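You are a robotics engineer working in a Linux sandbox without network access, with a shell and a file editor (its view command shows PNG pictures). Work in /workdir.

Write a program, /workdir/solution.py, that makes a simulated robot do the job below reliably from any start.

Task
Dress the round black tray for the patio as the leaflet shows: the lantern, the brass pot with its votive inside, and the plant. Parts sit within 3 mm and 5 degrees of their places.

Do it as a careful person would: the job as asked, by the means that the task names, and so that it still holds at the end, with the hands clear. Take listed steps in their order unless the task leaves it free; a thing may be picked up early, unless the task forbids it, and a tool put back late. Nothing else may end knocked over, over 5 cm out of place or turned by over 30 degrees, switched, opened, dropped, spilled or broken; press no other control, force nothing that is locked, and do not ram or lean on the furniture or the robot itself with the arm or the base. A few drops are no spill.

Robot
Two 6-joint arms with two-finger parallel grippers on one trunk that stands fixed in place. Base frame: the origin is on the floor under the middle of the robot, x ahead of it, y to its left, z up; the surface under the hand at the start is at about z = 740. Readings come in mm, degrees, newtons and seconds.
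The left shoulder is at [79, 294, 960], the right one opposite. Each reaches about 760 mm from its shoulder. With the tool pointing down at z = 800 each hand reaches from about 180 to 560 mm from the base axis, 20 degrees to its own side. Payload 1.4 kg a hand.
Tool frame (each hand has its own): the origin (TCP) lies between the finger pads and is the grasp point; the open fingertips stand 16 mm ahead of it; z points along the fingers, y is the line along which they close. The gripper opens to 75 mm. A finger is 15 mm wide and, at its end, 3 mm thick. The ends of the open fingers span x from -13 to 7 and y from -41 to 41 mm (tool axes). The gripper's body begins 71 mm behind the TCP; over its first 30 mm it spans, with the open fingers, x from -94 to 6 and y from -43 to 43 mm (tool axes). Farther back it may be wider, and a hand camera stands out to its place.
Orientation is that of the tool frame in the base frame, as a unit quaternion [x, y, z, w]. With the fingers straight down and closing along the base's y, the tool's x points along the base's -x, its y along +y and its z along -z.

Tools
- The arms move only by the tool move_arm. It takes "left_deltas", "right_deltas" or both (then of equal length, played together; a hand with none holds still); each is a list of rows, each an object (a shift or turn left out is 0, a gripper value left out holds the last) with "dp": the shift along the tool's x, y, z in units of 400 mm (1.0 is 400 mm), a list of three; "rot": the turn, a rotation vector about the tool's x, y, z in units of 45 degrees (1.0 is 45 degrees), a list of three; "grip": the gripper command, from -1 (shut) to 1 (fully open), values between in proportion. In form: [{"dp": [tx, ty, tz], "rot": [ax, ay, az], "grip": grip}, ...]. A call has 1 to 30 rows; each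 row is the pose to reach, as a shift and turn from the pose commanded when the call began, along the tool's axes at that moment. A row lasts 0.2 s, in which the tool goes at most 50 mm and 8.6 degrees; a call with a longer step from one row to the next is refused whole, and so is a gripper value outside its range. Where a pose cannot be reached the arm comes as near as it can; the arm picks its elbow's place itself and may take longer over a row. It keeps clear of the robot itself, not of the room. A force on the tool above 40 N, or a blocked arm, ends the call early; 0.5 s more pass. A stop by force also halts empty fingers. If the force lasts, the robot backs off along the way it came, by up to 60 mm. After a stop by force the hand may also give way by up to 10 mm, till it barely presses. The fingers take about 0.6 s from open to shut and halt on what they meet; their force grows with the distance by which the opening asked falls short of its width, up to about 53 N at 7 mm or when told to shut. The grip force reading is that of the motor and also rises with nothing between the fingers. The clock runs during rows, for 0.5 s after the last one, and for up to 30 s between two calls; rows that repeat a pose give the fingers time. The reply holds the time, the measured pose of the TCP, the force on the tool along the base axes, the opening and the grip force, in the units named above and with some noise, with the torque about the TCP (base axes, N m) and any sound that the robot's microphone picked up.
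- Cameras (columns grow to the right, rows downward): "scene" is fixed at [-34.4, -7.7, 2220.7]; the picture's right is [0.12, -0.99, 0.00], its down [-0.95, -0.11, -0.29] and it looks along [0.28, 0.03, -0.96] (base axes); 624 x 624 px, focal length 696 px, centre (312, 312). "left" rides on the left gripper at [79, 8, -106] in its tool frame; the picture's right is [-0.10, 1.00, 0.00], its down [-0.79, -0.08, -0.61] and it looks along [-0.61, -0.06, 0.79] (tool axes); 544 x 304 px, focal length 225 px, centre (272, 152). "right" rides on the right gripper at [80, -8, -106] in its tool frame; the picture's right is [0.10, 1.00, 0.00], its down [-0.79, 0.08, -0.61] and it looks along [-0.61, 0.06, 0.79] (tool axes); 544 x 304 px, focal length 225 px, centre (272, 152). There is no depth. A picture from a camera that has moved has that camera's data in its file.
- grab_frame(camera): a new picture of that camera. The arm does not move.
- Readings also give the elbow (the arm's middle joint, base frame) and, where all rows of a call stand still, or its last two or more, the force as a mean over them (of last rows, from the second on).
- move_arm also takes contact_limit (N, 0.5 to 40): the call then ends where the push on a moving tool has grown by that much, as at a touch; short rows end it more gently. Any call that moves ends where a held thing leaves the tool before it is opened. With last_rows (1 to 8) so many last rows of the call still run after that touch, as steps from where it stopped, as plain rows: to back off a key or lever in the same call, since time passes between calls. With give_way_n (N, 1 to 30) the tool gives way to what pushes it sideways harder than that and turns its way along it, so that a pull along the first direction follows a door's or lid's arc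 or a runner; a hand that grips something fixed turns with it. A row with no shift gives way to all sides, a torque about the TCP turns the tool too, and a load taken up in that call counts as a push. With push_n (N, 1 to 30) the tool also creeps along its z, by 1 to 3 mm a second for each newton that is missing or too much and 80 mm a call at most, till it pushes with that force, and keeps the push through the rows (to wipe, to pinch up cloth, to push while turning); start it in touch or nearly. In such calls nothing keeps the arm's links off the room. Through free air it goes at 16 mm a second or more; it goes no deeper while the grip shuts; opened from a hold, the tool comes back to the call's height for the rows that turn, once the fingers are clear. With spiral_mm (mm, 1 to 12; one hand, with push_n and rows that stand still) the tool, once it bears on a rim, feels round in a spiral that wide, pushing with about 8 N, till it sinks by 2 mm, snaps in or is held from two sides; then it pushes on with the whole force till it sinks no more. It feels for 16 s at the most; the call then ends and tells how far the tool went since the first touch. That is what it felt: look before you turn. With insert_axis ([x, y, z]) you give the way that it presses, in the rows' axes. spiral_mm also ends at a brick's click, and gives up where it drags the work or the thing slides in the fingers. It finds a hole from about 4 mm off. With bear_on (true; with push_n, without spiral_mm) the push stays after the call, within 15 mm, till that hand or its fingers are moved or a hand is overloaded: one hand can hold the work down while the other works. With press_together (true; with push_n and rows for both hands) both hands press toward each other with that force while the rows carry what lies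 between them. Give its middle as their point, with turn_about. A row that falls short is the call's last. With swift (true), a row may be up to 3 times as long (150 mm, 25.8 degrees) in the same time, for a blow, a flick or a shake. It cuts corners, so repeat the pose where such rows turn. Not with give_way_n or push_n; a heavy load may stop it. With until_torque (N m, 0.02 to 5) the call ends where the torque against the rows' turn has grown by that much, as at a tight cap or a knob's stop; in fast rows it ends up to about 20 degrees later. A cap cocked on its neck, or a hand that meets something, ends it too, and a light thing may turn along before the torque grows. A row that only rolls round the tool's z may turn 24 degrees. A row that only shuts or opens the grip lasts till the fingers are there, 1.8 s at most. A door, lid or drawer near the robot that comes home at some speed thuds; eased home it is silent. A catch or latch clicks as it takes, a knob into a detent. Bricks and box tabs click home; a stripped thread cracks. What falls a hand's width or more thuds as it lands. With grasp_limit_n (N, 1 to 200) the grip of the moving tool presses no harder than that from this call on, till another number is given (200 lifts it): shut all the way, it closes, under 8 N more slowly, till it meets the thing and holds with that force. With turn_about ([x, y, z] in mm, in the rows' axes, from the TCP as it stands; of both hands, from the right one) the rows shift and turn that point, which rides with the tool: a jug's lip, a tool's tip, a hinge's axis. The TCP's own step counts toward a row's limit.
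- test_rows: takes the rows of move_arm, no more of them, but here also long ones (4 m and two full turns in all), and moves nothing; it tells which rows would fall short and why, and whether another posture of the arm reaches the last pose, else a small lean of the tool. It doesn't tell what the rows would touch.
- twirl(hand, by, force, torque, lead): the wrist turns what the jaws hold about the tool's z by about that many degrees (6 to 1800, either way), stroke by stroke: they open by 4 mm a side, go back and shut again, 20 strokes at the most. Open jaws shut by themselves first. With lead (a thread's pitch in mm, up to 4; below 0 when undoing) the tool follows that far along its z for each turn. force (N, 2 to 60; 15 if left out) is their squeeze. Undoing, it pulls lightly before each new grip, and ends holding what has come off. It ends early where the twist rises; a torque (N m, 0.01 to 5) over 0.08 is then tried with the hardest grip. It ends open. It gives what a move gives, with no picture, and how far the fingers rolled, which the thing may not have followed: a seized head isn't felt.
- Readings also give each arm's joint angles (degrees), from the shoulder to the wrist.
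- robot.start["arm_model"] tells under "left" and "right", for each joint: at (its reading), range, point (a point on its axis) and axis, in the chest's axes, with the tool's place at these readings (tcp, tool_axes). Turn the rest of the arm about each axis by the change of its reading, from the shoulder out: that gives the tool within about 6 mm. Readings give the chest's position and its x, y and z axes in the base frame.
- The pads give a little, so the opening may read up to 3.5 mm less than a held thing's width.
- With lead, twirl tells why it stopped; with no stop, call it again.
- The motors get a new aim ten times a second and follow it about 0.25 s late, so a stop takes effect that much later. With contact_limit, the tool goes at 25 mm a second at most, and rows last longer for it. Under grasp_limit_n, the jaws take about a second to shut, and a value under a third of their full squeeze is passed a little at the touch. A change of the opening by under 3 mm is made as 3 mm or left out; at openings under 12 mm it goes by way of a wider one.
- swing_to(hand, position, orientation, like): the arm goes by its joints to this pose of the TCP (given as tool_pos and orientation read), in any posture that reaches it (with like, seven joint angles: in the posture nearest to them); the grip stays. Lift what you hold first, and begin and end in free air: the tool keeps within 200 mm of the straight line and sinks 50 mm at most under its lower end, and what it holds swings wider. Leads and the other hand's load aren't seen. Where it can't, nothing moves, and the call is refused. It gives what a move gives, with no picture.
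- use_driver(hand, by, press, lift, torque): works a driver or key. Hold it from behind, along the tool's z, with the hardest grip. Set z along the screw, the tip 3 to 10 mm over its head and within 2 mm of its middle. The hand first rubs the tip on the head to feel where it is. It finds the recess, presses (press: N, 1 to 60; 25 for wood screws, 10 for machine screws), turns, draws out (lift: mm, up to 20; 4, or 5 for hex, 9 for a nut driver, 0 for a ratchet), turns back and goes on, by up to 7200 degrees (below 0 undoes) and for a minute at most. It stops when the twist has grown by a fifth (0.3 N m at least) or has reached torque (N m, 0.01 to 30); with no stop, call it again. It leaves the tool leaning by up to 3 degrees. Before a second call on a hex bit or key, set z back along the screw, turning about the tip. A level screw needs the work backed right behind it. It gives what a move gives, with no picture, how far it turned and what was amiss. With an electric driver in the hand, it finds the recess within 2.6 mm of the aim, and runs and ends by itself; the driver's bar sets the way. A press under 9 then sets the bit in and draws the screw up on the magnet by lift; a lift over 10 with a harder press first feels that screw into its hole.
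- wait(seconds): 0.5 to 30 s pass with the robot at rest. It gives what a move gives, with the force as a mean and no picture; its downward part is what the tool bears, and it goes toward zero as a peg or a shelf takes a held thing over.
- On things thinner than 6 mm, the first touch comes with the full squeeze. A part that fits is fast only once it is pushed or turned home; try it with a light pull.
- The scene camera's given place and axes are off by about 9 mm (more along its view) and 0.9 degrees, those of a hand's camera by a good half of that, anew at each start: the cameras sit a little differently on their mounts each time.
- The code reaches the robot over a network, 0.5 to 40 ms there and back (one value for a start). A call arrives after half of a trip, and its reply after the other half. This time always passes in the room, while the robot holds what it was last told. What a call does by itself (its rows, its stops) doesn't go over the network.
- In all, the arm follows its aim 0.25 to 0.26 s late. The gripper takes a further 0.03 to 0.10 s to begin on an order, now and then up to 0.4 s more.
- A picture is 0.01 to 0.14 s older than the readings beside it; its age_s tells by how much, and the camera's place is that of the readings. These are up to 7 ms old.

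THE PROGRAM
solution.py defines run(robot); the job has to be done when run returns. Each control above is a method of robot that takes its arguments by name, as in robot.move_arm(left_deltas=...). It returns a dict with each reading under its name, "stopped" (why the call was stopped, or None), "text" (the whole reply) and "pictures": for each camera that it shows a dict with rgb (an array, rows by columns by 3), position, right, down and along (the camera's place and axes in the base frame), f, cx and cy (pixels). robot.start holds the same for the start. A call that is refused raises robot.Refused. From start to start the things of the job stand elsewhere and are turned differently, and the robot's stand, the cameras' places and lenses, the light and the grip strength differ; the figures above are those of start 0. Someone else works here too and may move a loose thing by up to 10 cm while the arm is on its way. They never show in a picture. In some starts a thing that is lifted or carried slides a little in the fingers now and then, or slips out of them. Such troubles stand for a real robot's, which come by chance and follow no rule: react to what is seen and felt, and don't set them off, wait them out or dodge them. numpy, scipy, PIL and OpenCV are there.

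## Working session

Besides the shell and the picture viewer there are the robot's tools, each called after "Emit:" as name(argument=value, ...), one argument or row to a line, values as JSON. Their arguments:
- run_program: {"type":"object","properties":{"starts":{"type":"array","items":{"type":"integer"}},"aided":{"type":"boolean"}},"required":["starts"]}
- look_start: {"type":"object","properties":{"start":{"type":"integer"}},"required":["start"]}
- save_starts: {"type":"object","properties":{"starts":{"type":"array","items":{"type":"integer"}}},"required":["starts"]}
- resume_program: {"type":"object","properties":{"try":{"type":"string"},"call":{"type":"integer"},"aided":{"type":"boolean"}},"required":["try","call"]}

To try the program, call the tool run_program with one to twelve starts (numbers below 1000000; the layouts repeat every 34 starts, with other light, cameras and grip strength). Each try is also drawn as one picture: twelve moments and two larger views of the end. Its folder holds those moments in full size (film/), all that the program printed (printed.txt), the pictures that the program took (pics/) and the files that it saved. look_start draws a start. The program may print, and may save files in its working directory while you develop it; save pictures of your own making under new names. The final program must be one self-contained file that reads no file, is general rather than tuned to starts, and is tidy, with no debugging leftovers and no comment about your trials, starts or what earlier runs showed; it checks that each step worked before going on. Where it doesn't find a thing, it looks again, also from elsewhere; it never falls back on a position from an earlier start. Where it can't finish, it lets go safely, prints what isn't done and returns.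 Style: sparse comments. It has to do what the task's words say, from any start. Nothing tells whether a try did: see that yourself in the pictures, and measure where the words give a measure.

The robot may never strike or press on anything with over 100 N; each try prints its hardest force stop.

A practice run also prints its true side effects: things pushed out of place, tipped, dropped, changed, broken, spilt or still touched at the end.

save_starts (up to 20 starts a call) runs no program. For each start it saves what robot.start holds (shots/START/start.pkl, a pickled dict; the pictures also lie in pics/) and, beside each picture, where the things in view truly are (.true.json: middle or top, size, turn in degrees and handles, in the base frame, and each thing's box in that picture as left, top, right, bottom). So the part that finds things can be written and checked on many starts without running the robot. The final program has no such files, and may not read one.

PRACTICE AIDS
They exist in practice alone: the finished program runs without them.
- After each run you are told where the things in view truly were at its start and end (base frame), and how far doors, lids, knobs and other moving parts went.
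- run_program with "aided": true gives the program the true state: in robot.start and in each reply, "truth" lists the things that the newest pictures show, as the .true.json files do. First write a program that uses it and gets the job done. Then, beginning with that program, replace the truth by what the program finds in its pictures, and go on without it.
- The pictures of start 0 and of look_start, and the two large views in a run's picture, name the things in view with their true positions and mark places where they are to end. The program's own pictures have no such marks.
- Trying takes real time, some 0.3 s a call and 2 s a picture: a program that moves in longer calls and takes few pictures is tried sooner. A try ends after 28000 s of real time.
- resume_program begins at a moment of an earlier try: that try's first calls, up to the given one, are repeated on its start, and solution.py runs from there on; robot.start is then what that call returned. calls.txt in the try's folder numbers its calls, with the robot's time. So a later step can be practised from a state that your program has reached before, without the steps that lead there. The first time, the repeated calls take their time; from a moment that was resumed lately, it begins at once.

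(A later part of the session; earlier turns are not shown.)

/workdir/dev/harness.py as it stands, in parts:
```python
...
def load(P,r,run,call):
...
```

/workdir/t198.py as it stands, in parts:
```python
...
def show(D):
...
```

Emit:
run_program(
  starts=[652,653,654,655,656,657,658,659,660,661],
  aided=false,
)

```text
start 652: the program ran to its end; ended at 1465 s after 856 calls; force stops 0; side effects: none; picture: runs/058_start652/film.png
truly, at the start (base frame, mm): round tray middle [351.0, 7.0, 750.0], turned -88.0 degrees; lantern base middle [275.0, 256.0, 754.0], turned -92.0 degrees; battery candle middle [359.0, 456.0, 785.0], turned -98.0 degrees; lattice sleeve middle [425.0, 356.0, 815.0], turned -91.0 degrees; lantern lid middle [219.0, 402.0, 761.0], turned -99.0 degrees; brass pot middle [215.0, -257.0, 771.0], turned -107.0 degrees; scented votive middle [541.0, 225.0, 762.0], turned -168.0 degrees; pot lid middle [253.0, -406.0, 762.0], turned -93.0 degrees; round planter middle [416.0, -257.0, 789.0], turned -30.0 degrees; boxwood sprig middle [300.0, -510.0, 762.0], turned 46.0 degrees; boxwood sprig middle [518.0, -344.0, 763.0], turned 51.0 degrees; boxwood sprig middle [230.0, -521.0, 762.0], turned -149.0 degrees; boxwood sprig middle [570.0, -478.0, 762.0], turned 104.0 degrees; sprig block middle [410.0, -410.0, 760.0], turned -90.0 degrees; day plate middle [385.0, 620.0, 758.0], turned -90.0 degrees; time plate middle [320.0, 645.0, 758.0], turned -90.0 degrees
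truly, at the end (base frame, mm): round tray middle [351.0, 7.0, 750.0], turned -88.0 degrees; lantern base middle [421.0, 55.0, 759.0], turned -91.0 degrees; lattice sleeve middle [421.0, 55.0, 827.0], turned -133.0 degrees; lantern lid middle [422.0, 55.0, 916.0], turned 90.0 degrees; brass pot middle [275.0, 42.0, 776.0], turned -85.0 degrees; pot lid middle [274.0, 42.0, 822.0], turned 18.0 degrees; round planter middle [359.0, -78.0, 794.0], turned 0.0 degrees; boxwood sprig middle [385.0, -53.0, 858.0], turned 100.0 degrees; boxwood sprig middle [336.0, -102.0, 858.0], turned 55.0 degrees; boxwood sprig middle [335.0, -55.0, 858.0], turned 93.0 degrees; boxwood sprig middle [383.0, -102.0, 858.0], turned 178.0 degrees; face panel middle [272.0, -687.0, 756.0], turned -91.0 degrees; time plate middle [320.0, 645.0, 758.0], turned -90.0 degrees; panel rest middle [272.0, -687.0, 746.0], turned -91.0 degrees; sprig block middle [410.0, -410.0, 760.0], turned -90.0 degrees; letterbox hatch middle [420.0, -670.0, 753.0], turned -90.0 degrees
The tray is dressed.

start 653: the program ran to its end; ended at 1862 s after 1077 calls; force stops 0; side effects: none; picture: runs/058_start653/film.png
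truly, at the start (base frame, mm): round tray middle [406.0, 144.0, 750.0], turned -90.0 degrees; lantern base middle [303.0, 437.0, 754.0], turned -77.0 degrees; battery candle middle [463.0, 392.0, 785.0], turned -22.0 degrees; lattice sleeve middle [458.0, 547.0, 815.0], turned -96.0 degrees; lantern lid middle [311.0, 607.0, 761.0], turned 74.0 degrees; brass pot middle [284.0, -117.0, 771.0], turned -107.0 degrees; scented votive middle [661.0, 447.0, 762.0], turned -113.0 degrees; pot lid middle [295.0, -260.0, 762.0], turned -90.0 degrees; round planter middle [446.0, -103.0, 789.0], turned -84.0 degrees; boxwood sprig middle [642.0, -126.0, 762.0], turned -122.0 degrees; boxwood sprig middle [590.0, -331.0, 762.0], turned 170.0 degrees; boxwood sprig middle [318.0, -370.0, 762.0], turned 126.0 degrees; boxwood sprig middle [610.0, -240.0, 762.0], turned -130.0 degrees; face panel middle [330.0, -520.0, 756.0], turned -90.0 degrees; panel rest middle [330.0, -520.0, 746.0], turned -90.0 degrees; sprig block middle [460.0, -260.0, 760.0], turned -90.0 degrees
truly, at the end (base frame, mm): round tray middle [406.0, 144.0, 750.0], turned -90.0 degrees; lantern base middle [476.0, 192.0, 759.0], turned -127.0 degrees; lattice sleeve middle [476.0, 191.0, 827.0], turned -156.0 degrees; lantern lid middle [475.0, 192.0, 916.0], turned 4.0 degrees; brass pot middle [330.0, 179.0, 776.0], turned -69.0 degrees; pot lid middle [329.0, 180.0, 822.0], turned -51.0 degrees; round planter middle [414.0, 60.0, 794.0], turned -90.0 degrees; boxwood sprig middle [389.0, 35.0, 858.0], turned 144.0 degrees; boxwood sprig middle [436.0, 32.0, 858.0], turned 180.0 degrees; boxwood sprig middle [436.0, 81.0, 858.0], turned 144.0 degrees; boxwood sprig middle [390.0, 84.0, 858.0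], turned -91.0 degrees; face panel middle [330.0, -520.0, 756.0], turned -90.0 degrees; panel rest middle [330.0, -520.0, 746.0], turned -90.0 degrees; letterbox hatch middle [470.0, -520.0, 753.0], turned -90.0 degrees
The tray is dressed.

start 654: the program ran to its end; ended at 1589 s after 901 calls; force stops 0; side effects: none; picture: runs/058_start654/film.png
truly, at the start (base frame, mm): round tray middle [347.0, 86.0, 750.0], turned -92.0 degrees; lantern base middle [265.0, 358.0, 754.0], turned 155.0 degrees; battery candle middle [425.0, 308.0, 785.0], turned 10.0 degrees; lattice sleeve middle [447.0, 462.0, 815.0], turned -6.0 degrees; lantern lid middle [272.0, 527.0, 761.0], turned 6.0 degrees; brass pot middle [230.0, -182.0, 771.0], turned 148.0 degrees; scented votive middle [553.0, 561.0, 762.0], turned 84.0 degrees; pot lid middle [254.0, -366.0, 762.0], turned -3.0 degrees; round planter middle [405.0, -160.0, 789.0], turned -90.0 degrees; boxwood sprig middle [536.0, -118.0, 763.0], turned 27.0 degrees; boxwood sprig middle [534.0, -339.0, 762.0], turned -142.0 degrees; boxwood sprig middle [565.0, -233.0, 763.0], turned -107.0 degrees; boxwood sprig middle [390.0, -443.0, 763.0], turned -82.0 degrees; sprig block middle [404.0, -342.0, 760.0], turned -92.0 degrees; face panel middle [280.0, -570.0, 756.0], turned -90.0 degrees; panel rest middle [280.0, -570.0, 746.0], turned -90.0 degrees
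truly, at the end (base frame, mm): round tray middle [347.0, 86.0, 750.0], turned -93.0 degrees; lantern base middle [417.0, 133.0, 759.0], turned 95.0 degrees; lattice sleeve middle [417.0, 133.0, 827.0], turned -55.0 degrees; lantern lid middle [416.0, 133.0, 916.0], turned -64.0 degrees; brass pot middle [270.0, 122.0, 776.0], turned -177.0 degrees; pot lid middle [270.0, 122.0, 822.0], turned 108.0 degrees; round planter middle [355.0, -1.0, 794.0], turned -92.0 degrees; boxwood sprig middle [381.0, 23.0, 858.0], turned 96.0 degrees; boxwood sprig middle [332.0, 24.0, 858.0], turned 96.0 degrees; boxwood sprig middle [377.0, -28.0, 858.0], turned 118.0 degrees; boxwood sprig middle [331.0, -24.0, 858.0], turned 23.0 degrees; face panel middle [280.0, -570.0, 756.0], turned -90.0 degrees; panel rest middle [280.0, -570.0, 746.0], turned -90.0 degrees; time plate middle [320.0, 745.0, 758.0], turned -90.0 degrees; letterbox hatch middle [420.0, -570.0, 753.0], turned -90.0 degrees; day plate middle [385.0, 720.0, 758.0], turned -90.0 degrees
The tray is dressed.

start 655: the program ran to its end; ended at 1444 s after 808 calls; force stops 0; side effects: none; picture: runs/058_start655/film.png
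truly, at the start (base frame, mm): round tray middle [418.0, 32.0, 750.0], turned -90.0 degrees; lantern base middle [364.0, 282.0, 754.0], turned -86.0 degrees; battery candle middle [469.0, 245.0, 785.0], turned 8.0 degrees; lattice sleeve middle [668.0, 427.0, 815.0], turned -120.0 degrees; lantern lid middle [399.0, 444.0, 761.0], turned -83.0 degrees; brass pot middle [370.0, -222.0, 771.0], turned -90.0 degrees; scented votive middle [551.0, 300.0, 762.0], turned 11.0 degrees; pot lid middle [306.0, -354.0, 762.0], turned -93.0 degrees; round planter middle [501.0, -223.0, 789.0], turned -94.0 degrees; boxwood sprig middle [512.0, -451.0, 762.0], turned 78.0 degrees; boxwood sprig middle [352.0, -455.0, 762.0], turned 113.0 degrees; boxwood sprig middle [734.0, -309.0, 762.0], turned 13.0 degrees; boxwood sprig middle [648.0, -251.0, 762.0], turned -107.0 degrees; face panel middle [380.0, -620.0, 756.0], turned -90.0 degrees; panel rest middle [380.0, -620.0, 746.0], turned -90.0 degrees; sprig block middle [510.0, -360.0, 760.0], turned -90.0 degrees
truly, at the end (base frame, mm): round tray middle [418.0, 32.0, 750.0], turned -90.0 degrees; lantern base middle [488.0, 80.0, 759.0], turned -106.0 degrees; battery candle middle [487.0, 80.0, 797.0], turned -13.0 degrees; lattice sleeve middle [489.0, 80.0, 827.0], turned -147.0 degrees; lantern lid middle [488.0, 79.0, 916.0], turned -131.0 degrees; brass pot middle [341.0, 68.0, 776.0], turned -57.0 degrees; pot lid middle [341.0, 68.0, 822.0], turned -33.0 degrees; round planter middle [425.0, -55.0, 794.0], turned -91.0 degrees; boxwood sprig middle [401.0, -79.0, 858.0], turned 115.0 degrees; boxwood sprig middle [450.0, -30.0, 858.0], turned 135.0 degrees; boxwood sprig middle [403.0, -29.0, 858.0], turned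 38.0 degrees; boxwood sprig middle [449.0, -79.0, 858.0], turned 179.0 degrees; face panel middle [380.0, -620.0, 756.0], turned -90.0 degrees; panel rest middle [380.0, -620.0, 746.0], turned -90.0 degrees; time plate middle [420.0, 695.0, 758.0], turned -90.0 degrees
The tray is dressed.

start 656: the program ran to its end; ended at 1228 s after 668 calls; force stops 0; side effects: none; picture: runs/058_start656/film.png
truly, at the start (base frame, mm): round tray middle [464.0, -11.0, 750.0], turned -89.0 degrees; lantern base middle [399.0, 237.0, 754.0], turned 2.0 degrees; battery candle middle [572.0, 282.0, 785.0], turned 38.0 degrees; lattice sleeve middle [503.0, 423.0, 815.0], turned 55.0 degrees; lantern lid middle [336.0, 417.0, 761.0], turned -6.0 degrees; brass pot middle [307.0, -270.0, 771.0], turned -93.0 degrees; scented votive middle [579.0, 199.0, 762.0], turned -106.0 degrees; pot lid middle [363.0, -401.0, 762.0], turned -88.0 degrees; round planter middle [478.0, -264.0, 789.0], turned -91.0 degrees; boxwood sprig middle [765.0, -230.0, 762.0], turned 105.0 degrees; boxwood sprig middle [649.0, -483.0, 762.0], turned 104.0 degrees; boxwood sprig middle [637.0, -265.0, 762.0], turned -155.0 degrees; boxwood sprig middle [375.0, -508.0, 762.0], turned -63.0 degrees; time plate middle [420.0, 645.0, 758.0], turned -90.0 degrees; day plate middle [485.0, 620.0, 758.0], turned -90.0 degrees; sign post middle [550.0, 615.0, 749.0], turned 90.0 degrees
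truly, at the end (base frame, mm): round tray middle [464.0, -11.0, 750.0], turned -89.0 degrees; lantern base middle [534.0, 37.0, 759.0], turned -17.0 degrees; battery candle middle [534.0, 37.0, 797.0], turned 14.0 degrees; lattice sleeve middle [533.0, 38.0, 827.0], turned -4.0 degrees; lantern lid middle [534.0, 37.0, 916.0], turned -56.0 degrees; brass pot middle [386.0, 25.0, 776.0], turned -58.0 degrees; pot lid middle [387.0, 24.0, 822.0], turned -27.0 degrees; round planter middle [472.0, -97.0, 794.0], turned -90.0 degrees; boxwood sprig middle [448.0, -121.0, 858.0], turned 155.0 degrees; boxwood sprig middle [449.0, -71.0, 858.0], turned 126.0 degrees; boxwood sprig middle [498.0, -71.0, 858.0], turned 135.0 degrees; boxwood sprig middle [498.0, -120.0, 858.0], turned 144.0 degrees; face panel middle [380.0, -670.0, 756.0], turned -90.0 degrees; panel rest middle [380.0, -670.0, 746.0], turned -90.0 degrees; time plate middle [420.0, 645.0, 758.0], turned -90.0 degrees
The tray is dressed.

start 657: the program ran to its end; ended at 1321 s after 713 calls; force stops 0; side effects: none; picture: runs/058_start657/film.png
truly, at the start (base frame, mm): round tray middle [359.0, -61.0, 750.0], turned -88.0 degrees; lantern base middle [237.0, 196.0, 754.0], turned -93.0 degrees; battery candle middle [434.0, 167.0, 785.0], turned -3.0 degrees; lattice sleeve middle [512.0, 330.0, 815.0], turned 87.0 degrees; lantern lid middle [341.0, 339.0, 761.0], turned -13.0 degrees; brass pot middle [270.0, -310.0, 771.0], turned -177.0 degrees; scented votive middle [514.0, 152.0, 762.0], turned -72.0 degrees; pot lid middle [242.0, -459.0, 762.0], turned -5.0 degrees; round planter middle [405.0, -310.0, 789.0], turned -90.0 degrees; boxwood sprig middle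 [503.0, -260.0, 762.0], turned 17.0 degrees; boxwood sprig middle [738.0, -258.0, 762.0], turned -55.0 degrees; boxwood sprig middle [575.0, -554.0, 762.0], turned -171.0 degrees; boxwood sprig middle [466.0, -558.0, 762.0], turned 65.0 degrees; sprig block middle [410.0, -460.0, 760.0], turned -90.0 degrees; face panel middle [280.0, -720.0, 756.0], turned -90.0 degrees; panel rest middle [280.0, -720.0, 746.0], turned -90.0 degrees
truly, at the end (base frame, mm): round tray middle [359.0, -61.0, 750.0], turned -88.0 degrees; lantern base middle [429.0, -13.0, 759.0], turned -83.0 degrees; lattice sleeve middle [429.0, -13.0, 827.0], turned 40.0 degrees; lantern lid middle [429.0, -13.0, 916.0], turned -62.0 degrees; brass pot middle [282.0, -26.0, 776.0], turned -128.0 degrees; pot lid middle [282.0, -27.0, 822.0], turned 105.0 degrees; round planter middle [366.0, -146.0, 794.0], turned -89.0 degrees; boxwood sprig middle [392.0, -123.0, 858.0], turned 94.0 degrees; boxwood sprig middle [342.0, -171.0, 858.0], turned 86.0 degrees; boxwood sprig middle [391.0, -170.0, 858.0], turned 177.0 degrees; boxwood sprig middle [342.0, -122.0, 858.0], turned 92.0 degrees; time plate middle [320.0, 595.0, 758.0], turned -90.0 degrees; face panel middle [280.0, -720.0, 756.0], turned -90.0 degrees; panel rest middle [280.0, -720.0, 746.0], turned -90.0 degrees; day plate middle [385.0, 570.0, 758.0], turned -90.0 degrees; sprig block middle [410.0, -460.0, 760.0], turned -90.0 degrees
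The tray is dressed.

start 658: the program ran to its end; ended at 2073 s after 1146 calls; force stops 0; side effects: none; picture: runs/058_start658/film.png
truly, at the start (base frame, mm): round tray middle [439.0, 155.0, 750.0], turned -86.0 degrees; lantern base middle [363.0, 412.0, 754.0], turned -98.0 degrees; battery candle middle [638.0, 526.0, 785.0], turned 162.0 degrees; lattice sleeve middle [517.0, 521.0, 815.0], turned 81.0 degrees; lantern lid middle [326.0, 563.0, 761.0], turned -76.0 degrees; brass pot middle [325.0, -109.0, 771.0], turned 111.0 degrees; scented votive middle [553.0, 369.0, 762.0], turned -59.0 degrees; pot lid middle [311.0, -250.0, 762.0], turned 85.0 degrees; round planter middle [491.0, -116.0, 789.0], turned -101.0 degrees; boxwood sprig middle [699.0, -191.0, 762.0], turned -112.0 degrees; boxwood sprig middle [377.0, -375.0, 762.0], turned 69.0 degrees; boxwood sprig middle [423.0, -280.0, 762.0], turned 169.0 degrees; boxwood sprig middle [712.0, -95.0, 762.0], turned -81.0 degrees; face panel middle [380.0, -520.0, 756.0], turned -90.0 degrees; panel rest middle [380.0, -520.0, 746.0], turned -90.0 degrees; sprig block middle [510.0, -260.0, 760.0], turned -90.0 degrees
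truly, at the end (base frame, mm): round tray middle [439.0, 155.0, 750.0], turned -86.0 degrees; lantern base middle [509.0, 203.0, 759.0], turned -129.0 degrees; lattice sleeve middle [509.0, 204.0, 827.0], turned 39.0 degrees; lantern lid middle [510.0, 203.0, 916.0], turned -136.0 degrees; brass pot middle [361.0, 191.0, 776.0], turned 145.0 degrees; pot lid middle [360.0, 191.0, 822.0], turned 146.0 degrees; round planter middle [448.0, 70.0, 794.0], turned -90.0 degrees; boxwood sprig middle [423.0, 95.0, 858.0], turned 126.0 degrees; boxwood sprig middle [471.0, 46.0, 858.0], turned 167.0 degrees; boxwood sprig middle [472.0, 95.0, 858.0], turned 136.0 degrees; boxwood sprig middle [422.0, 46.0, 858.0], turned 123.0 degrees; face panel middle [380.0, -520.0, 756.0], turned -90.0 degrees; panel rest middle [380.0, -520.0, 746.0], turned -90.0 degrees
The tray is dressed.

start 659: the program ran to its end; ended at 1331 s after 725 calls; force stops 0; side effects: none; picture: runs/058_start659/film.png
truly, at the start (base frame, mm): round tray middle [389.0, 90.0, 750.0], turned -97.0 degrees; lantern base middle [288.0, 353.0, 754.0], turned -93.0 degrees; battery candle middle [407.0, 317.0, 785.0], turned -124.0 degrees; lattice sleeve middle [528.0, 413.0, 815.0], turned 17.0 degrees; lantern lid middle [338.0, 508.0, 761.0], turned 27.0 degrees; brass pot middle [282.0, -158.0, 771.0], turned -90.0 degrees; scented votive middle [599.0, 519.0, 762.0], turned 94.0 degrees; pot lid middle [313.0, -382.0, 762.0], turned 172.0 degrees; round planter middle [455.0, -160.0, 789.0], turned -90.0 degrees; boxwood sprig middle [624.0, -167.0, 762.0], turned 118.0 degrees; boxwood sprig middle [416.0, -230.0, 779.0], turned -107.0 degrees; boxwood sprig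 middle [630.0, -297.0, 762.0], turned 177.0 degrees; boxwood sprig middle [558.0, -374.0, 762.0], turned -3.0 degrees; face panel middle [330.0, -570.0, 756.0], turned -90.0 degrees; panel rest middle [330.0, -570.0, 746.0], turned -90.0 degrees; sprig block middle [460.0, -310.0, 760.0], turned -90.0 degrees
truly, at the end (base frame, mm): round tray middle [389.0, 90.0, 750.0], turned -97.0 degrees; lantern base middle [458.0, 139.0, 759.0], turned -132.0 degrees; lattice sleeve middle [457.0, 138.0, 827.0], turned -20.0 degrees; lantern lid middle [458.0, 139.0, 916.0], turned -94.0 degrees; brass pot middle [312.0, 127.0, 776.0], turned -59.0 degrees; pot lid middle [311.0, 127.0, 822.0], turned -108.0 degrees; round planter middle [396.0, 5.0, 794.0], turned -90.0 degrees; boxwood sprig middle [372.0, -19.0, 858.0], turned 155.0 degrees; boxwood sprig middle [421.0, -18.0, 858.0], turned -36.0 degrees; boxwood sprig middle [373.0, 31.0, 858.0], turned 126.0 degrees; boxwood sprig middle [421.0, 31.0, 858.0], turned 107.0 degrees; face panel middle [330.0, -570.0, 756.0], turned -90.0 degrees; panel rest middle [330.0, -570.0, 746.0], turned -90.0 degrees; time plate middle [370.0, 745.0, 758.0], turned -90.0 degrees; letterbox hatch middle [470.0, -570.0, 753.0], turned -90.0 degrees
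The tray is dressed.

start 660: the program ran to its end; ended at 1429 s after 795 calls; force stops 0; side effects: none; picture: runs/058_start660/film.png
truly, at the start (base frame, mm): round tray middle [414.0, 1.0, 750.0], turned -2.0 degrees; lantern base middle [285.0, 253.0, 754.0], turned -88.0 degrees; battery candle middle [407.0, 310.0, 785.0], turned 27.0 degrees; lattice sleeve middle [619.0, 394.0, 815.0], turned -24.0 degrees; lantern lid middle [255.0, 411.0, 761.0], turned -89.0 degrees; brass pot middle [310.0, -253.0, 771.0], turned -82.0 degrees; scented votive middle [453.0, 223.0, 762.0], turned 149.0 degrees; pot lid middle [293.0, -404.0, 762.0], turned -95.0 degrees; round planter middle [463.0, -254.0, 789.0], turned -96.0 degrees; boxwood sprig middle [356.0, -513.0, 762.0], turned 91.0 degrees; boxwood sprig middle [703.0, -391.0, 763.0], turned 59.0 degrees; boxwood sprig middle [749.0, -158.0, 763.0], turned 152.0 degrees; boxwood sprig middle [733.0, -255.0, 762.0], turned -29.0 degrees; sprig block middle [431.0, -399.0, 760.0], turned -96.0 degrees; face panel middle [330.0, -670.0, 756.0], turned -90.0 degrees; panel rest middle [330.0, -670.0, 746.0], turned -90.0 degrees
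truly, at the end (base frame, mm): round tray middle [414.0, 1.0, 750.0], turned -2.0 degrees; lantern base middle [484.0, 50.0, 759.0], turned -78.0 degrees; battery candle middle [484.0, 50.0, 797.0], turned -8.0 degrees; lattice sleeve middle [484.0, 49.0, 827.0], turned -62.0 degrees; lantern lid middle [484.0, 50.0, 916.0], turned -179.0 degrees; brass pot middle [336.0, 37.0, 776.0], turned -27.0 degrees; pot lid middle [336.0, 37.0, 822.0], turned -16.0 degrees; round planter middle [422.0, -84.0, 794.0], turned -90.0 degrees; boxwood sprig middle [447.0, -59.0, 858.0], turned 144.0 degrees; boxwood sprig middle [447.0, -108.0, 858.0], turned -36.0 degrees; boxwood sprig middle [398.0, -108.0, 858.0], turned 2.0 degrees; boxwood sprig middle [398.0, -59.0, 858.0], turned 66.0 degrees; face panel middle [330.0, -670.0, 756.0], turned -90.0 degrees; panel rest middle [330.0, -670.0, 746.0], turned -90.0 degrees; sprig block middle [431.0, -399.0, 760.0], turned -96.0 degrees; day plate middle [435.0, 620.0, 758.0], turned -90.0 degrees
The tray is dressed.

start 661: the program ran to its end; ended at 1319 s after 739 calls; force stops 0; side effects: none; picture: runs/058_start661/film.png
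truly, at the start (base frame, mm): round tray middle [367.0, 38.0, 750.0], turned -93.0 degrees; lantern base middle [241.0, 297.0, 754.0], turned -92.0 degrees; battery candle middle [364.0, 468.0, 785.0], turned -162.0 degrees; lattice sleeve middle [467.0, 365.0, 815.0], turned -177.0 degrees; lantern lid middle [253.0, 464.0, 761.0], turned 8.0 degrees; brass pot middle [261.0, -212.0, 771.0], turned -105.0 degrees; scented votive middle [358.0, 275.0, 762.0], turned -89.0 degrees; pot lid middle [233.0, -349.0, 762.0], turned -2.0 degrees; round planter middle [405.0, -210.0, 789.0], turned -90.0 degrees; boxwood sprig middle [253.0, -466.0, 762.0], turned -132.0 degrees; boxwood sprig middle [639.0, -348.0, 762.0], turned 27.0 degrees; boxwood sprig middle [514.0, -265.0, 762.0], turned -36.0 degrees; boxwood sprig middle [414.0, -444.0, 762.0], turned -74.0 degrees; sprig block middle [410.0, -360.0, 760.0], turned -90.0 degrees; tray leaflet middle [692.0, 58.0, 873.0], turned -92.0 degrees
truly, at the end (base frame, mm): round tray middle [367.0, 38.0, 750.0], turned -93.0 degrees; lantern base middle [438.0, 86.0, 759.0], turned -72.0 degrees; battery candle middle [437.0, 86.0, 797.0], turned 144.0 degrees; lattice sleeve middle [437.0, 87.0, 827.0], turned 149.0 degrees; lantern lid middle [437.0, 87.0, 916.0], turned -72.0 degrees; brass pot middle [290.0, 73.0, 776.0], turned -62.0 degrees; pot lid middle [290.0, 74.0, 822.0], turned 118.0 degrees; round planter middle [374.0, -47.0, 794.0], turned -90.0 degrees; boxwood sprig middle [398.0, -71.0, 858.0], turned 144.0 degrees; boxwood sprig middle [350.0, -22.0, 858.0], turned 89.0 degrees; boxwood sprig middle [398.0, -22.0, 858.0], turned 102.0 degrees; boxwood sprig middle [351.0, -71.0, 858.0],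 turned 157.0 degrees; face panel middle [280.0, -620.0, 756.0], turned -90.0 degrees; panel rest middle [280.0, -620.0, 746.0], turned -90.0 degrees; time plate middle [320.0, 695.0, 758.0], turned -90.0 degrees; day plate middle [385.0, 670.0, 758.0], turned -90.0 degrees
The tray is dressed.
```

```bash
cd /workdir; cat > t201.py <<'E'
import t198
t198.show({
652:dict(tray=(351,7),base=(421,55),sleeve=(421,55),llid=(422,55),pot=(275,42),plid=(274,42),planter=(359,-78,0),s=[(385,-53),(336,-102),(335,-55),(383,-102)]),
653:dict(tray=(406,144),base=(476,192),sleeve=(476,191),llid=(475,192),pot=(330,179),plid=(329,180),planter=(414,60,-90),s=[(389,35),(436,32),(436,81),(390,84)]),
654:dict(tray=(347,86),base=(417,133),sleeve=(417,133),llid=(416,133),pot=(270,122),plid=(270,122),planter=(355,-1,-92),s=[(381,23),(332,24),(377,-28),(331,-24)]),
655:dict(tray=(418,32),base=(488,80),candle=(487,80),sleeve=(489,80),llid=(488,79),pot=(341,68),plid=(341,68),planter=(425,-55,-91),s=[(401,-79),(450,-30),(403,-29),(449,-79)]),
656:dict(tray=(464,-11),base=(534,37),candle=(534,37),sleeve=(533,38),llid=(534,37),pot=(386,25),plid=(387,24),planter=(472,-97,-90),s=[(448,-121),(449,-71),(498,-71),(498,-120)]),
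657:dict(tray=(359,-61),base=(429,-13),sleeve=(429,-13),llid=(429,-13),pot=(282,-26),plid=(282,-27),planter=(366,-146,-89),s=[(392,-123),(342,-171),(391,-170),(342,-122)]),
658:dict(tray=(439,155),base=(509,203),sleeve=(509,204),llid=(510,203),pot=(361,191),plid=(360,191),planter=(448,70,-90),s=[(423,95),(471,46),(472,95),(422,46)]),
659:dict(tray=(389,90),base=(458,139),sleeve=(457,138),llid=(458,139),pot=(312,127),plid=(311,127),planter=(396,5,-90),s=[(372,-19),(421,-18),(373,31),(421,31)]),
660:dict(tray=(414,1),base=(484,50),candle=(484,50),sleeve=(484,49),llid=(484,50),pot=(336,37),plid=(336,37),planter=(422,-84,-90),s=[(447,-59),(447,-108),(398,-108),(398,-59)]),
661:dict(tray=(367,38),base=(438,86),candle=(437,86),sleeve=(437,87),llid=(437,87),pot=(290,73),plid=(290,74),planter=(374,-47,-90),s=[(398,-71),(350,-22),(398,-22),(351,-71)]),
})
E
python t201.py; cat t158.py; cat t157.py
```

```text
652 planter 0.4 pot 1.1 plid 0.9 base 0.3 sleeve 0.3 llid 1.1 | sprigs vs planter [1.6 1.6 1.6 0.7] vs tray [1.8 1.8 2.  0.3]
653 planter 0.8 pot 1.1 plid 0.4 base 0.3 sleeve 1.3 llid 0.9 | sprigs vs planter [0.7 4.3 4.3 0.7] vs tray [0.3 3.6 3.6 0.8]
654 planter 2.3 pot 0.4 plid 0.4 base 1.3 sleeve 1.3 llid 1.6 | sprigs vs planter [0.8 0.7 2.3 1.5] vs tray [3.3 2.5 5.3 1.1]
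655 planter 2.4 pot 0.4 plid 0.4 base 0.3 candle 0.9 sleeve 1.1 llid 1.3 | sprigs vs planter [0.9 0.9 2.3 0.9] vs tray [1.8 1.8 2.  2.2]
656 planter 1.3 pot 1.3 plid 0.9 base 0.3 candle 0.3 sleeve 1.1 llid 0.3 | sprigs vs planter [0.7 2.1 2.1 2.1] vs tray [1.1 1.8 1.8 1.8]
657 planter 0.8 pot 0.9 plid 1.8 base 0.3 sleeve 0.3 llid 0.3 | sprigs vs planter [2.7 0.1 0.1 0.9] vs tray [2.  0.8 0.3 0.8]
658 planter 1.3 pot 1.3 plid 2.3 base 0.3 sleeve 0.7 llid 1.1 | sprigs vs planter [0.7 1.6 0.7 1.6] vs tray [0.8 0.3 0.8 0.3]
659 planter 0.8 pot 1.2 plid 1.8 base 1.1 sleeve 1.9 llid 1.1 | sprigs vs planter [0.7 1.6 2.1 1.6] vs tray [0.3 1.2 1.4 1.2]
660 planter 0.4 pot 1.3 plid 1.3 base 0.7 candle 0.7 sleeve 0.3 llid 0.7 | sprigs vs planter [0.7 0.7 0.7 0.7] vs tray [0.8 0.8 0.8 0.8]
661 planter 0.8 pot 0.9 plid 0.4 base 1.1 candle 0.3 sleeve 0.7 llid 0.7 | sprigs vs planter [0.7 0.7 0.7 1.6] vs tray [1.2 0.3 1.2 0.8]
# crops about the pot (v) or lantern (c) in a range of pictures:  run_start trayx,trayy v|c from to
import sys,glob,json,numpy as np
from PIL import Image,ImageDraw
t=np.array(sys.argv[2].split(','),float);k=sys.argv[3];a,b=map(int,sys.argv[4:6]);S=150;out=[]
p,R=([*(t+(-76.7,35.8)),790],45) if k=='v' else ([*(t+(69.9,48.3)),825],60)
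for f in sorted(glob.glob(f'runs/{sys.argv[1]}/pics/*.json'),key=lambda f:int(f.split('/')[-1].split('_')[0])):
    n=int(f.split('/')[-1].split('_')[0])
    if 'scene' in f or not a<=n<=b: continue
    j=json.load(open(f));d=np.array(p)-j['position'];z=d@j['along'];u=np.array([j['cx']+j['f']*(d@j['right'])/z,j['cy']+j['f']*(d@j['down'])/z])
    if not(60<z<480 and 15<u[0]<529 and 15<u[1]<289): continue
    r=j['f']*R*1.4/z;c=Image.open(f[:-4]+'png').convert('RGB').crop((*(u-r).astype(int),*(u+r).astype(int))).resize((S,S),Image.LANCZOS)
    ImageDraw.Draw(c).text((2,2),f'{k} {n}',fill=(255,255,0));out.append(c)
out=[out[i] for i in np.unique(np.linspace(0,len(out)-1,10).round().astype(int))]
sheet=Image.new('RGB',(S*10,S))
for i,c in enumerate(out): sheet.paste(c,(i*S,0))
if '+' in sys.argv:
    old=Image.open('tmp/sheet.png');new=Image.new('RGB',(S*10,old.height+S));new.paste(old);new.paste(sheet,(0,old.height));sheet=new
sheet.save('tmp/sheet.png')
# hidden parts: last pictures that show the votive in the pot and the candle in the lantern.  run start:trayx,trayy ...
import sys,glob,json,numpy as np,cv2
from PIL import Image,ImageDraw
run=sys.argv[1];items=[a.split(':') for a in sys.argv[2:]];S=150
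sheet=Image.new('RGB',(S*len(items),S*4))
def proj(j,p):
    d=np.array(p)-j['position'];z=d@j['along']
    return np.array([j['cx']+j['f']*(d@j['right'])/z,j['cy']+j['f']*(d@j['down'])/z]),z,-d[2]/np.linalg.norm(d)
for col,(n,xy) in enumerate(items):
    t=np.array(xy.split(','),float);best={'v':[],'c':[]}
    for f in sorted(glob.glob(f'runs/{run}_start{n}/pics/*.json'),key=lambda f:int(f.split('/')[-1].split('_')[0])):
        if 'scene' in f: continue
        j=json.load(open(f));im=None
        for k,p,R in (('v',[*(t+(-76.7,35.8)),790],45),('c',[*(t+(69.9,48.3)),825],60)):
            u,z,up=proj(j,p)
            if not(60<z<480 and 15<u[0]<529 and 15<u[1]<289): continue
            if im is None: im=Image.open(f[:-4]+'png').convert('RGB')
            r=j['f']*R*1.4/z;c=im.crop((*(u-r).astype(int),*(u+r).astype(int))).resize((S,S),Image.LANCZOS)
            h=cv2.cvtColor(np.array(c),cv2.COLOR_RGB2HSV)[35:-35,35:-35].astype(int)
            m=((h[...,0]<9)|(h[...,0]>165))&(h[...,1]>40)&(h[...,1]<150)&(h[...,2]>50) if k=='v' else (h[...,0]>14)&(h[...,0]<30)&(h[...,1]>45)&(h[...,1]<115)&(h[...,2]>90)
            best[k].append((int(f.split('/')[-1].split('_')[0]),m.mean(),up,c))
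    v=[x for x in best['v'] if x[1]>.03 and x[2]>.6]
    last=v[-1][0] if v else 9999
    c=[x for x in best['c'] if x[0]<=last+40 and x[1]>.08]
    cs=sorted(c,key=lambda x:-x[1])[:1]+[x for x in c if x[2]>.8][-1:]
    for row,x in [*enumerate([v[len(v)//2],v[-1]] if v else []),*enumerate(cs,2)]:
        ImageDraw.Draw(x[3]).text((2,2),f'{n} {x[0]}',fill=(255,255,0));sheet.paste(x[3],(col*S,row*S))
sheet.save('tmp/sheet.png')
```

```bash
cd /workdir; ls runs/058_start653 | head; ls runs/058_start653/pics | wc -l; ls runs/058_start653/pics | tail -4; sed -n 1,60p dev/harness.py; tail -3 runs/058_start653/calls.txt
```

```text
calls.txt
film
film.png
pics
printed.txt
solution.py
894
994_right.json
994_right.png
997_right.json
997_right.png
import sys,pickle,traceback,time,os,json
import numpy as np,cv2
class Proxy:
    def __init__(s,robot,DBG):
        s.r=robot;s.start=robot.start;s.Refused=robot.Refused;s.log=[('start',{},robot.start)];s.D=DBG;s.seen=[];s.note(robot.start)
    def note(s,r):
        new=r.get('truth') or []
        s.seen=[t for t in s.seen if not any(t['name']==x['name'] and ('sprig' != t['name'][-5:] or np.linalg.norm(np.subtract(t['centre'],x['centre']))<25) for x in new)]+list(new)
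        s.D.truth=s.seen
    def __getattr__(s,n):
        if n.startswith('__'): raise AttributeError(n)
        def f(**k):
            r=getattr(s.r,n)(**k);s.D.call+=1;s.log.append((n,k,dict(r,pictures={c:dict(p,png=cv2.imencode('.png',p['rgb'])[1],rgb=None) for c,p in r.get('pictures',{}).items()})))
            if n=='grab_frame': s.note(r)
            return r
        return f
def snapshot(job,name):
    r=job.robot;job.robot=None;pickle.dump(job,open(name,'wb'));job.robot=r
def harness(robot,P,body):
    P.DBG.out=open('log.txt','w');P.DBG.snap=True;P.DBG.snaps={};P.DBG.call=P.DBG.n=0;r=Proxy(robot,P.DBG);t=time.process_time()
    try: body(r)
    except Exception:
        print(traceback.format_exc()[-600:]);P.dbg(traceback.format_exc())
    P.dbg('END cpu',time.process_time()-t,'calls',P.DBG.call)
    pickle.dump([(n,k,{'truth':x.get('truth')}) for n,k,x in r.log],open('truth.pkl','wb'))
    pickle.dump(r.log,open('log.pkl','wb'));pickle.dump(P.DBG.snaps,open('snaps.pkl','wb'))
def report(P,job,truth=None):
    truth=truth or P.DBG.truth
    for t in job.known():
        c=(t.pose()@[0,0,t.shape.height/2,1])[:3] if t.name!='leaflet' else (t.pose()@[96,0,132,1])[:3]
        m=[x for x in truth if x['name'].endswith(t.name)]
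        if m:
            x=min(m,key=lambda x:np.linalg.norm(c-x['centre']));z=t.pose()[:3,2]
            yaw=np.arctan2(z[1],z[0]) if t.name=='sprig' else np.arctan2(*t.pose()[1::-1,0])
            P.dbg('REP',t.name,c,'err',c-x['centre'],'tilt',t.tilt()/P.RAD,x['tilt'],'yaw',yaw/P.RAD,x['yaw'])
    P.dbg('unknown',[t.name for t in [*job.parts.values(),*job.sprigs] if t.T is None])
class Replay:
    """replays a logged run, as long as the calls are of the same kind"""
    class Refused(Exception): pass
    def __init__(s,d): s.log=pickle.load(open(d+'/log.pkl','rb'));s.start=s.log[0][2];s.k=0
    def __getattr__(s,n):
        if n.startswith('__'): raise AttributeError(n)
        def f(**k):
            s.k+=1;assert s.log[s.k][0]==n,(s.k,n);return s.log[s.k][2]
        return f
def load(P,r,run,call):
    job=pickle.load(open(f'/workdir/runs/{run}/job{call}.pkl','rb'));job.robot=r;P.DBG.call=call
    for t in [*job.parts.values(),*job.sprigs]: t.shape=P.SHAPES[t.name]
    fresh=object.__new__(P.Job);r0=pickle.load(open(f'/workdir/shots/0/start.pkl','rb'))
    class R: start=r0
    fresh.__init__(R)
    for k,v in vars(fresh).items():
        if not hasattr(job,k): setattr(job,k,v)
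    for a,b in zip([*job.arms,*job.parts.values(),*job.sprigs],[*fresh.arms,*fresh.parts.values(),*fresh.sprigs]):
        for k,v in vars(b).items():
            if not hasattr(a,k): setattr(a,k,v)
    for n,s in fresh.seats.items(): s.host=job.parts[s.host.name];job.seats[n]=s
    return job

def rgb_of(log,call,name):
1075 1853.9 s grab_frame
1076 1860.7 s move_arm
1077 1861.6 s move_arm
```

View /workdir/runs/058_start653/film.png

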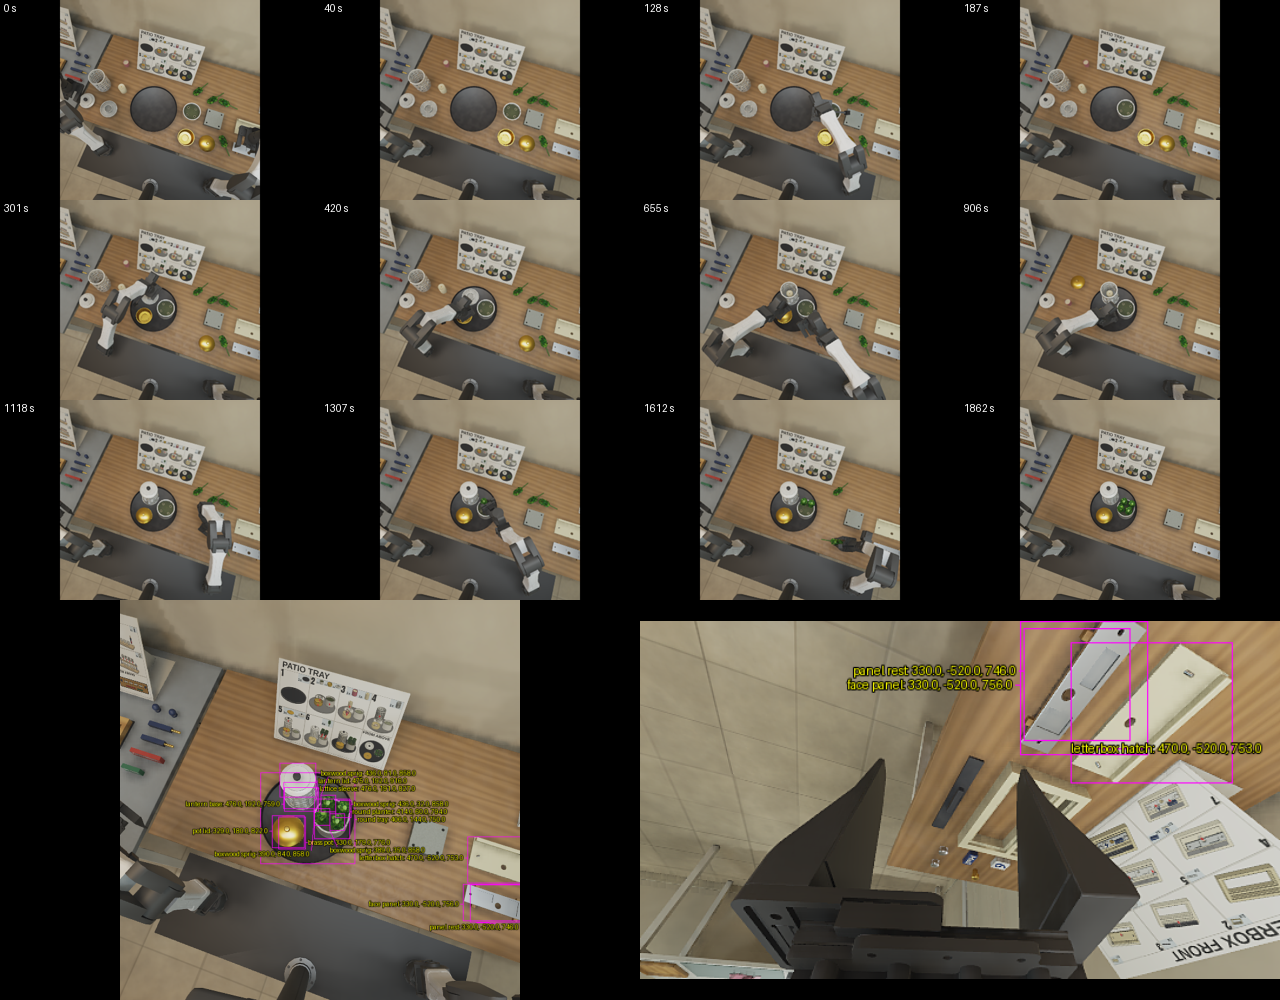

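```bash
cd /workdir; cat t199.py; grep -h -E "nudge|lean|regrip|placed sprig|release" runs/056_start521/log.txt | cut -c1-140 | head -70
```

```text
# measured lean (along the nudge, across it), truth, planter belief offset, last nudge depth
import sys,glob,re,pickle,numpy as np
sys.path.insert(0,'dev');import prog as P
from prog import *
rows=[]
for d in sorted(glob.glob('runs/053*')+glob.glob('runs/055*')+glob.glob('runs/056*')):
    if len(sys.argv)>1 and sys.argv[1] not in d: continue
    txt=open(d+'/log.txt').read();snaps=pickle.load(open(d+'/snaps.pkl','rb'));log=pickle.load(open(d+'/truth.pkl','rb'))
    for m in re.finditer(r'\[(\d+)\] lean \[([^\]]*)\]',txt):
        c=int(m[1]);v=np.array(m[2].split(),float)
        n=list(re.finditer(r'\[(\d+)\] nudge (\S+) \[([^\]]*)\]',txt[:m.start()]))[-1]
        job=pickle.loads(snaps[max(k for k in snaps if k<=int(n[1]))])[0];T=job.right.tool();a=unit(T[:2,2]);B=np.array([a,[-a[1],a[0]]])
        seat=min(job.holes(),key=lambda s:norm((s.spot()-T[:3,3])[:2]-20*a))
        off=(job.planter.spot()-job.seats['planter'].spot())[:2];hole=(seat.spot()-job.planter.spot())[:2]
        tr=log[c][2]['truth'];pl=[x for x in tr if x['name']=='round planter'];t=np.full(3,np.nan)
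        if pl:
            s=[np.r_[np.array(x['centre'][:2])-pl[0]['centre'][:2]-hole,x['tilt']] for x in tr if 'boxwood' in x['name']]
            s=[x for x in s if norm(x[:2])<8]
            if s: t=s[0]
        rows.append(np.r_[B@v,B@t[:2],t[2],B@off,np.array(n[3].split(),float)[:2]])
R=np.array(rows);np.save('tmp/leans.npy',R);np.set_printoptions(precision=2,suppress=True,linewidth=200)
print(len(R),'mean',np.nanmean(R,0),'\nsd',np.nanstd(R,0),'\nmedian',np.nanmedian(R,0))
print('meas ahead',np.histogram(R[:,0],np.arange(-3.5,3.6,.5))[0],'\nmeas side ',np.histogram(R[:,1],np.arange(-3.5,3.6,.5))[0])
k=np.isfinite(R[:,2]);print('true~meas',np.polyfit(R[k,0],R[k,2],1),np.polyfit(R[k,1],R[k,3],1),'resid',(R[k,2:4]-R[k,:2]).std(0))
for lo,hi in (-2,-.3),(-.3,0),(0,.3),(.3,3):
    m=(R[:,7]>lo)&(R[:,7]<=hi);print('depth',lo,hi,m.sum(),np.sort(R[m,0]).round(1))
n=norm(R[:,:2],axis=1);w=np.maximum(n,norm(R[:,:2]+R[:,5:7],axis=1));tt=norm(R[:,2:4]+R[:,5:7],axis=1)
for th in 1.6,1.8,2.,2.2: ok=(w<th)|(n<1);print(th,'redo',1-ok.mean().round(2),'worst true',np.sort(tt[ok&k])[-6:])
ok=n<1.906;print('now',1-ok.mean(),np.sort(tt[ok&k])[-6:])
[375] release 50
[381] nudge -3.5 [-3.03  0.96  1.44]
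[383] nudge -1.1 [-1.57 -0.14 -0.48]
[385] nudge -0.2 [ 0.6  -0.29  1.03]
[394] lean [-2.01  0.88] contrast 22.05 pair [35  7]
[401] regrip 35.7
[402] release 50
[408] nudge -3.5 [-3.04  0.73  0.55]
[410] nudge -1.1 [-0.72 -0.73  0.39]
[412] nudge -0.2 [0.95 0.38 2.05]
[419] lean [-2.14 -1.99] contrast 22.76 pair [35  7]
[426] regrip 35.5
[427] release 50
[433] nudge -3.5 [-2.1   0.46  2.02]
[435] nudge -1.1 [-1.07  0.57  0.36]
[437] nudge -0.2 [-1.61 -0.82 -1.59]
[439] nudge 0.3 [-0.14 -0.46 -1.11]
[445] lean [-2.25  0.28] contrast 23.41 pair [35  7]
[445] placed sprig
[508] release 50
[514] nudge -3.5 [-4.68  0.28 -0.21]
[516] nudge -1.1 [-0.27 -1.08  0.43]
[525] lean [0.8  1.57] contrast 13.5 pair [35  7]
[532] regrip 35.9
[533] release 50
[539] nudge -3.5 [-3.11 -1.26  1.63]
[541] nudge -1.1 [-2.35  0.2  -1.12]
[543] nudge -0.2 [ 0.04  1.84 -0.74]
[549] lean [0.42 0.86] contrast 13.35 pair [35  7]
[549] placed sprig
[616] release 50
[622] nudge -3.5 [-4.24  0.56  1.06]
[624] nudge -1.1 [-1.01  0.68  0.53]
[626] nudge -0.2 [ 0.97  0.17 -0.82]
[635] lean [1.09 0.18] contrast 11.7 pair [35  7]
[635] placed sprig
[705] release 50
[711] nudge -3.5 [-3.77 -0.67  0.08]
[713] nudge -1.1 [-1.01 -0.28 -0.63]
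[715] nudge -0.2 [ 1.32 -0.78  1.92]
[724] lean [-0.32  0.32] contrast 10.93 pair [35  7]
[724] placed sprig
```

```bash
cd /workdir; python - <<'E'
import json,glob,numpy as np
# camera track of the right hand in the sprig phase of 653: find lean looks / redos
L=open('runs/058_start653/calls.txt').read().split('\n')
fs=sorted(glob.glob('runs/058_start653/pics/*.json'),key=lambda f:int(f.split('/')[-1].split('_')[0]))
s=''
for f in fs:
    n=int(f.split('/')[-1].split('_')[0])
    if n>640:
        j=json.load(open(f)); p=np.round(j['position']).astype(int)
        s+=f"{n}{f.split('_')[-1][0]}({p[0]},{p[1]},{p[2]}) "
print(s)
E
```

```text
641l(236,230,946) 643l(237,228,938) 645l(233,234,935) 647l(231,236,922) 649l(231,236,922) 652l(232,236,949) 654l(313,174,1098) 656l(281,546,982) 658l(227,540,903) 660l(227,541,882) 662l(226,542,863) 665l(227,542,864) 667l(228,540,888) 671l(372,231,1055) 673l(371,229,1038) 675l(372,230,1030) 677l(370,231,1017) 680l(370,231,1043) 682l(421,202,1190) 687r(602,-313,970) 689r(570,-197,1017) 691r(531,-336,1068) 693r(499,-338,1057) 695r(448,-188,1060) 697r(349,-294,1067) 699r(313,-376,1072) 701r(339,-314,958) 704r(351,-286,946) 706r(307,-381,956) 708r(306,-382,932) 710r(307,-381,893) 714r(307,-381,894) 716r(307,-382,925) 719r(360,-10,925) 721l(358,277,998) 724l(282,110,1000) 726l(311,225,1022) 728l(311,226,1023) 730l(311,226,1023) 732l(311,226,1023) 734l(311,226,1023) 736l(312,226,1023) 742r(327,-44,870) 744r(336,-39,868) 746r(335,-36,868) 748r(335,-34,869) 750r(339,-33,870) 753l(313,226,1024) 756r(268,56,939) 758r(440,-76,939) 760r(333,-45,864) 762r(347,-22,853) 770r(331,-46,869) 772r(334,-36,868) 774r(335,-34,869) 776r(338,-35,868) 781r(268,57,940) 783r(439,-77,940) 785r(330,-44,859) 787r(345,-24,850) 795r(329,-46,868) 797r(335,-36,868) 799r(334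,-34,869) 801r(337,-35,868) 805r(267,58,940) 807r(440,-77,941) 809r(330,-46,857) 811r(345,-25,848) 820r(329,-46,868) 822r(335,-36,869) 824r(336,-35,868) 826r(335,-33,867) 828r(336,-34,867) 832r(525,-324,965) 834r(465,-322,933) 836r(554,-345,953) 838r(560,-348,933) 840r(565,-350,894) 844r(565,-350,894) 846r(560,-348,926) 849r(404,-86,910) 851l(327,181,1026) 853l(247,15,1042) 856l(326,175,1027) 858l(326,176,1027) 860l(326,176,1026) 862l(326,176,1026) 864l(326,176,1026) 866l(326,176,1026) 871r(386,-120,852) 873r(387,-110,852) 875r(390,-107,853) 877r(389,-106,853) 880l(326,176,1024) 883r(268,8,940) 885r(441,-127,940) 887r(384,-118,844) 889r(392,-94,837) 897r(386,-121,854) 899r(389,-110,853) 901r(389,-107,852) 904r(389,-106,854) 908r(268,8,940) 910r(441,-126,940) 912r(384,-118,844) 914r(394,-93,839) 922r(386,-120,853) 924r(386,-110,850) 926r(389,-106,856) 930r(268,8,940) 932r(440,-126,938) 934r(552,-268,963) 936r(515,-250,947) 938r(497,-195,925) 940r(498,-190,905) 942r(511,-187,867) 945r(509,-186,877) 947r(509,-186,877) 952r(516,-186,894) 956r(542,-223,960) 958r(521,-178,930) 960r(511,-130,900) 962r(514,-127,878) 964r(520,-120,841) 968r(520,-121,841) 970r(519,-122,874) 973r(305,-290,866) 977r(305,-292,888) 979r(276,-218,957) 981r(276,-220,959) 983r(245,-247,944) 986r(230,-182,957) 988r(233,-181,936) 990r(241,-179,900) 994r(241,-179,900) 997r(241,-180,930) 1000r(250,46,950) 1002l(337,232,1046) 1004l(257,168,991) 1006l(258,167,992) 1008l(258,167,992) 1010l(258,167,992) 1012l(259,167,992) 1014l(259,167,992) 1016l(259,167,992) 1018l(259,166,992) 1023r(217,30,907) 1025r(228,32,906) 1027r(231,32,906) 1029r(231,34,907) 1032l(260,166,993) 1035r(214,88,942) 1037r(361,-74,940) 1041r(584,-158,964) 1043r(543,-197,938) 1046r(500,-70,900) 1048r(501,-67,876) 1050r(508,-59,842) 1054r(512,-58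,849) 1056r(502,-61,881) 1059r(226,-169,876) 1063r(227,-171,899) 1065r(258,-240,956) 1067r(257,-239,956) 1069r(219,-236,945) 1072r(282,-260,961) 1074r(280,-259,939) 1076r(281,-257,902) 1080r(281,-257,902) 1082r(281,-259,933) 1085r(278,-56,960) 1087l(287,190,1024) 1089l(239,149,1028) 1091l(240,148,1028) 1093l(242,147,1029) 1095l(242,147,1029) 1097l(242,146,1030) 1099l(242,146,1030) 1102l(243,146,1030) 1104l(243,146,1030) 1106l(243,146,1030) 1108l(243,146,1030) 1113r(254,-75,919) 1115r(261,-69,918) 1117r(265,-68,920) 1119r(267,-66,920) 1122l(244,145,1031) 1125r(219,8,940) 1127r(391,-126,938) 1132l(364,178,1127) 1136r(366,59,1118) 
```

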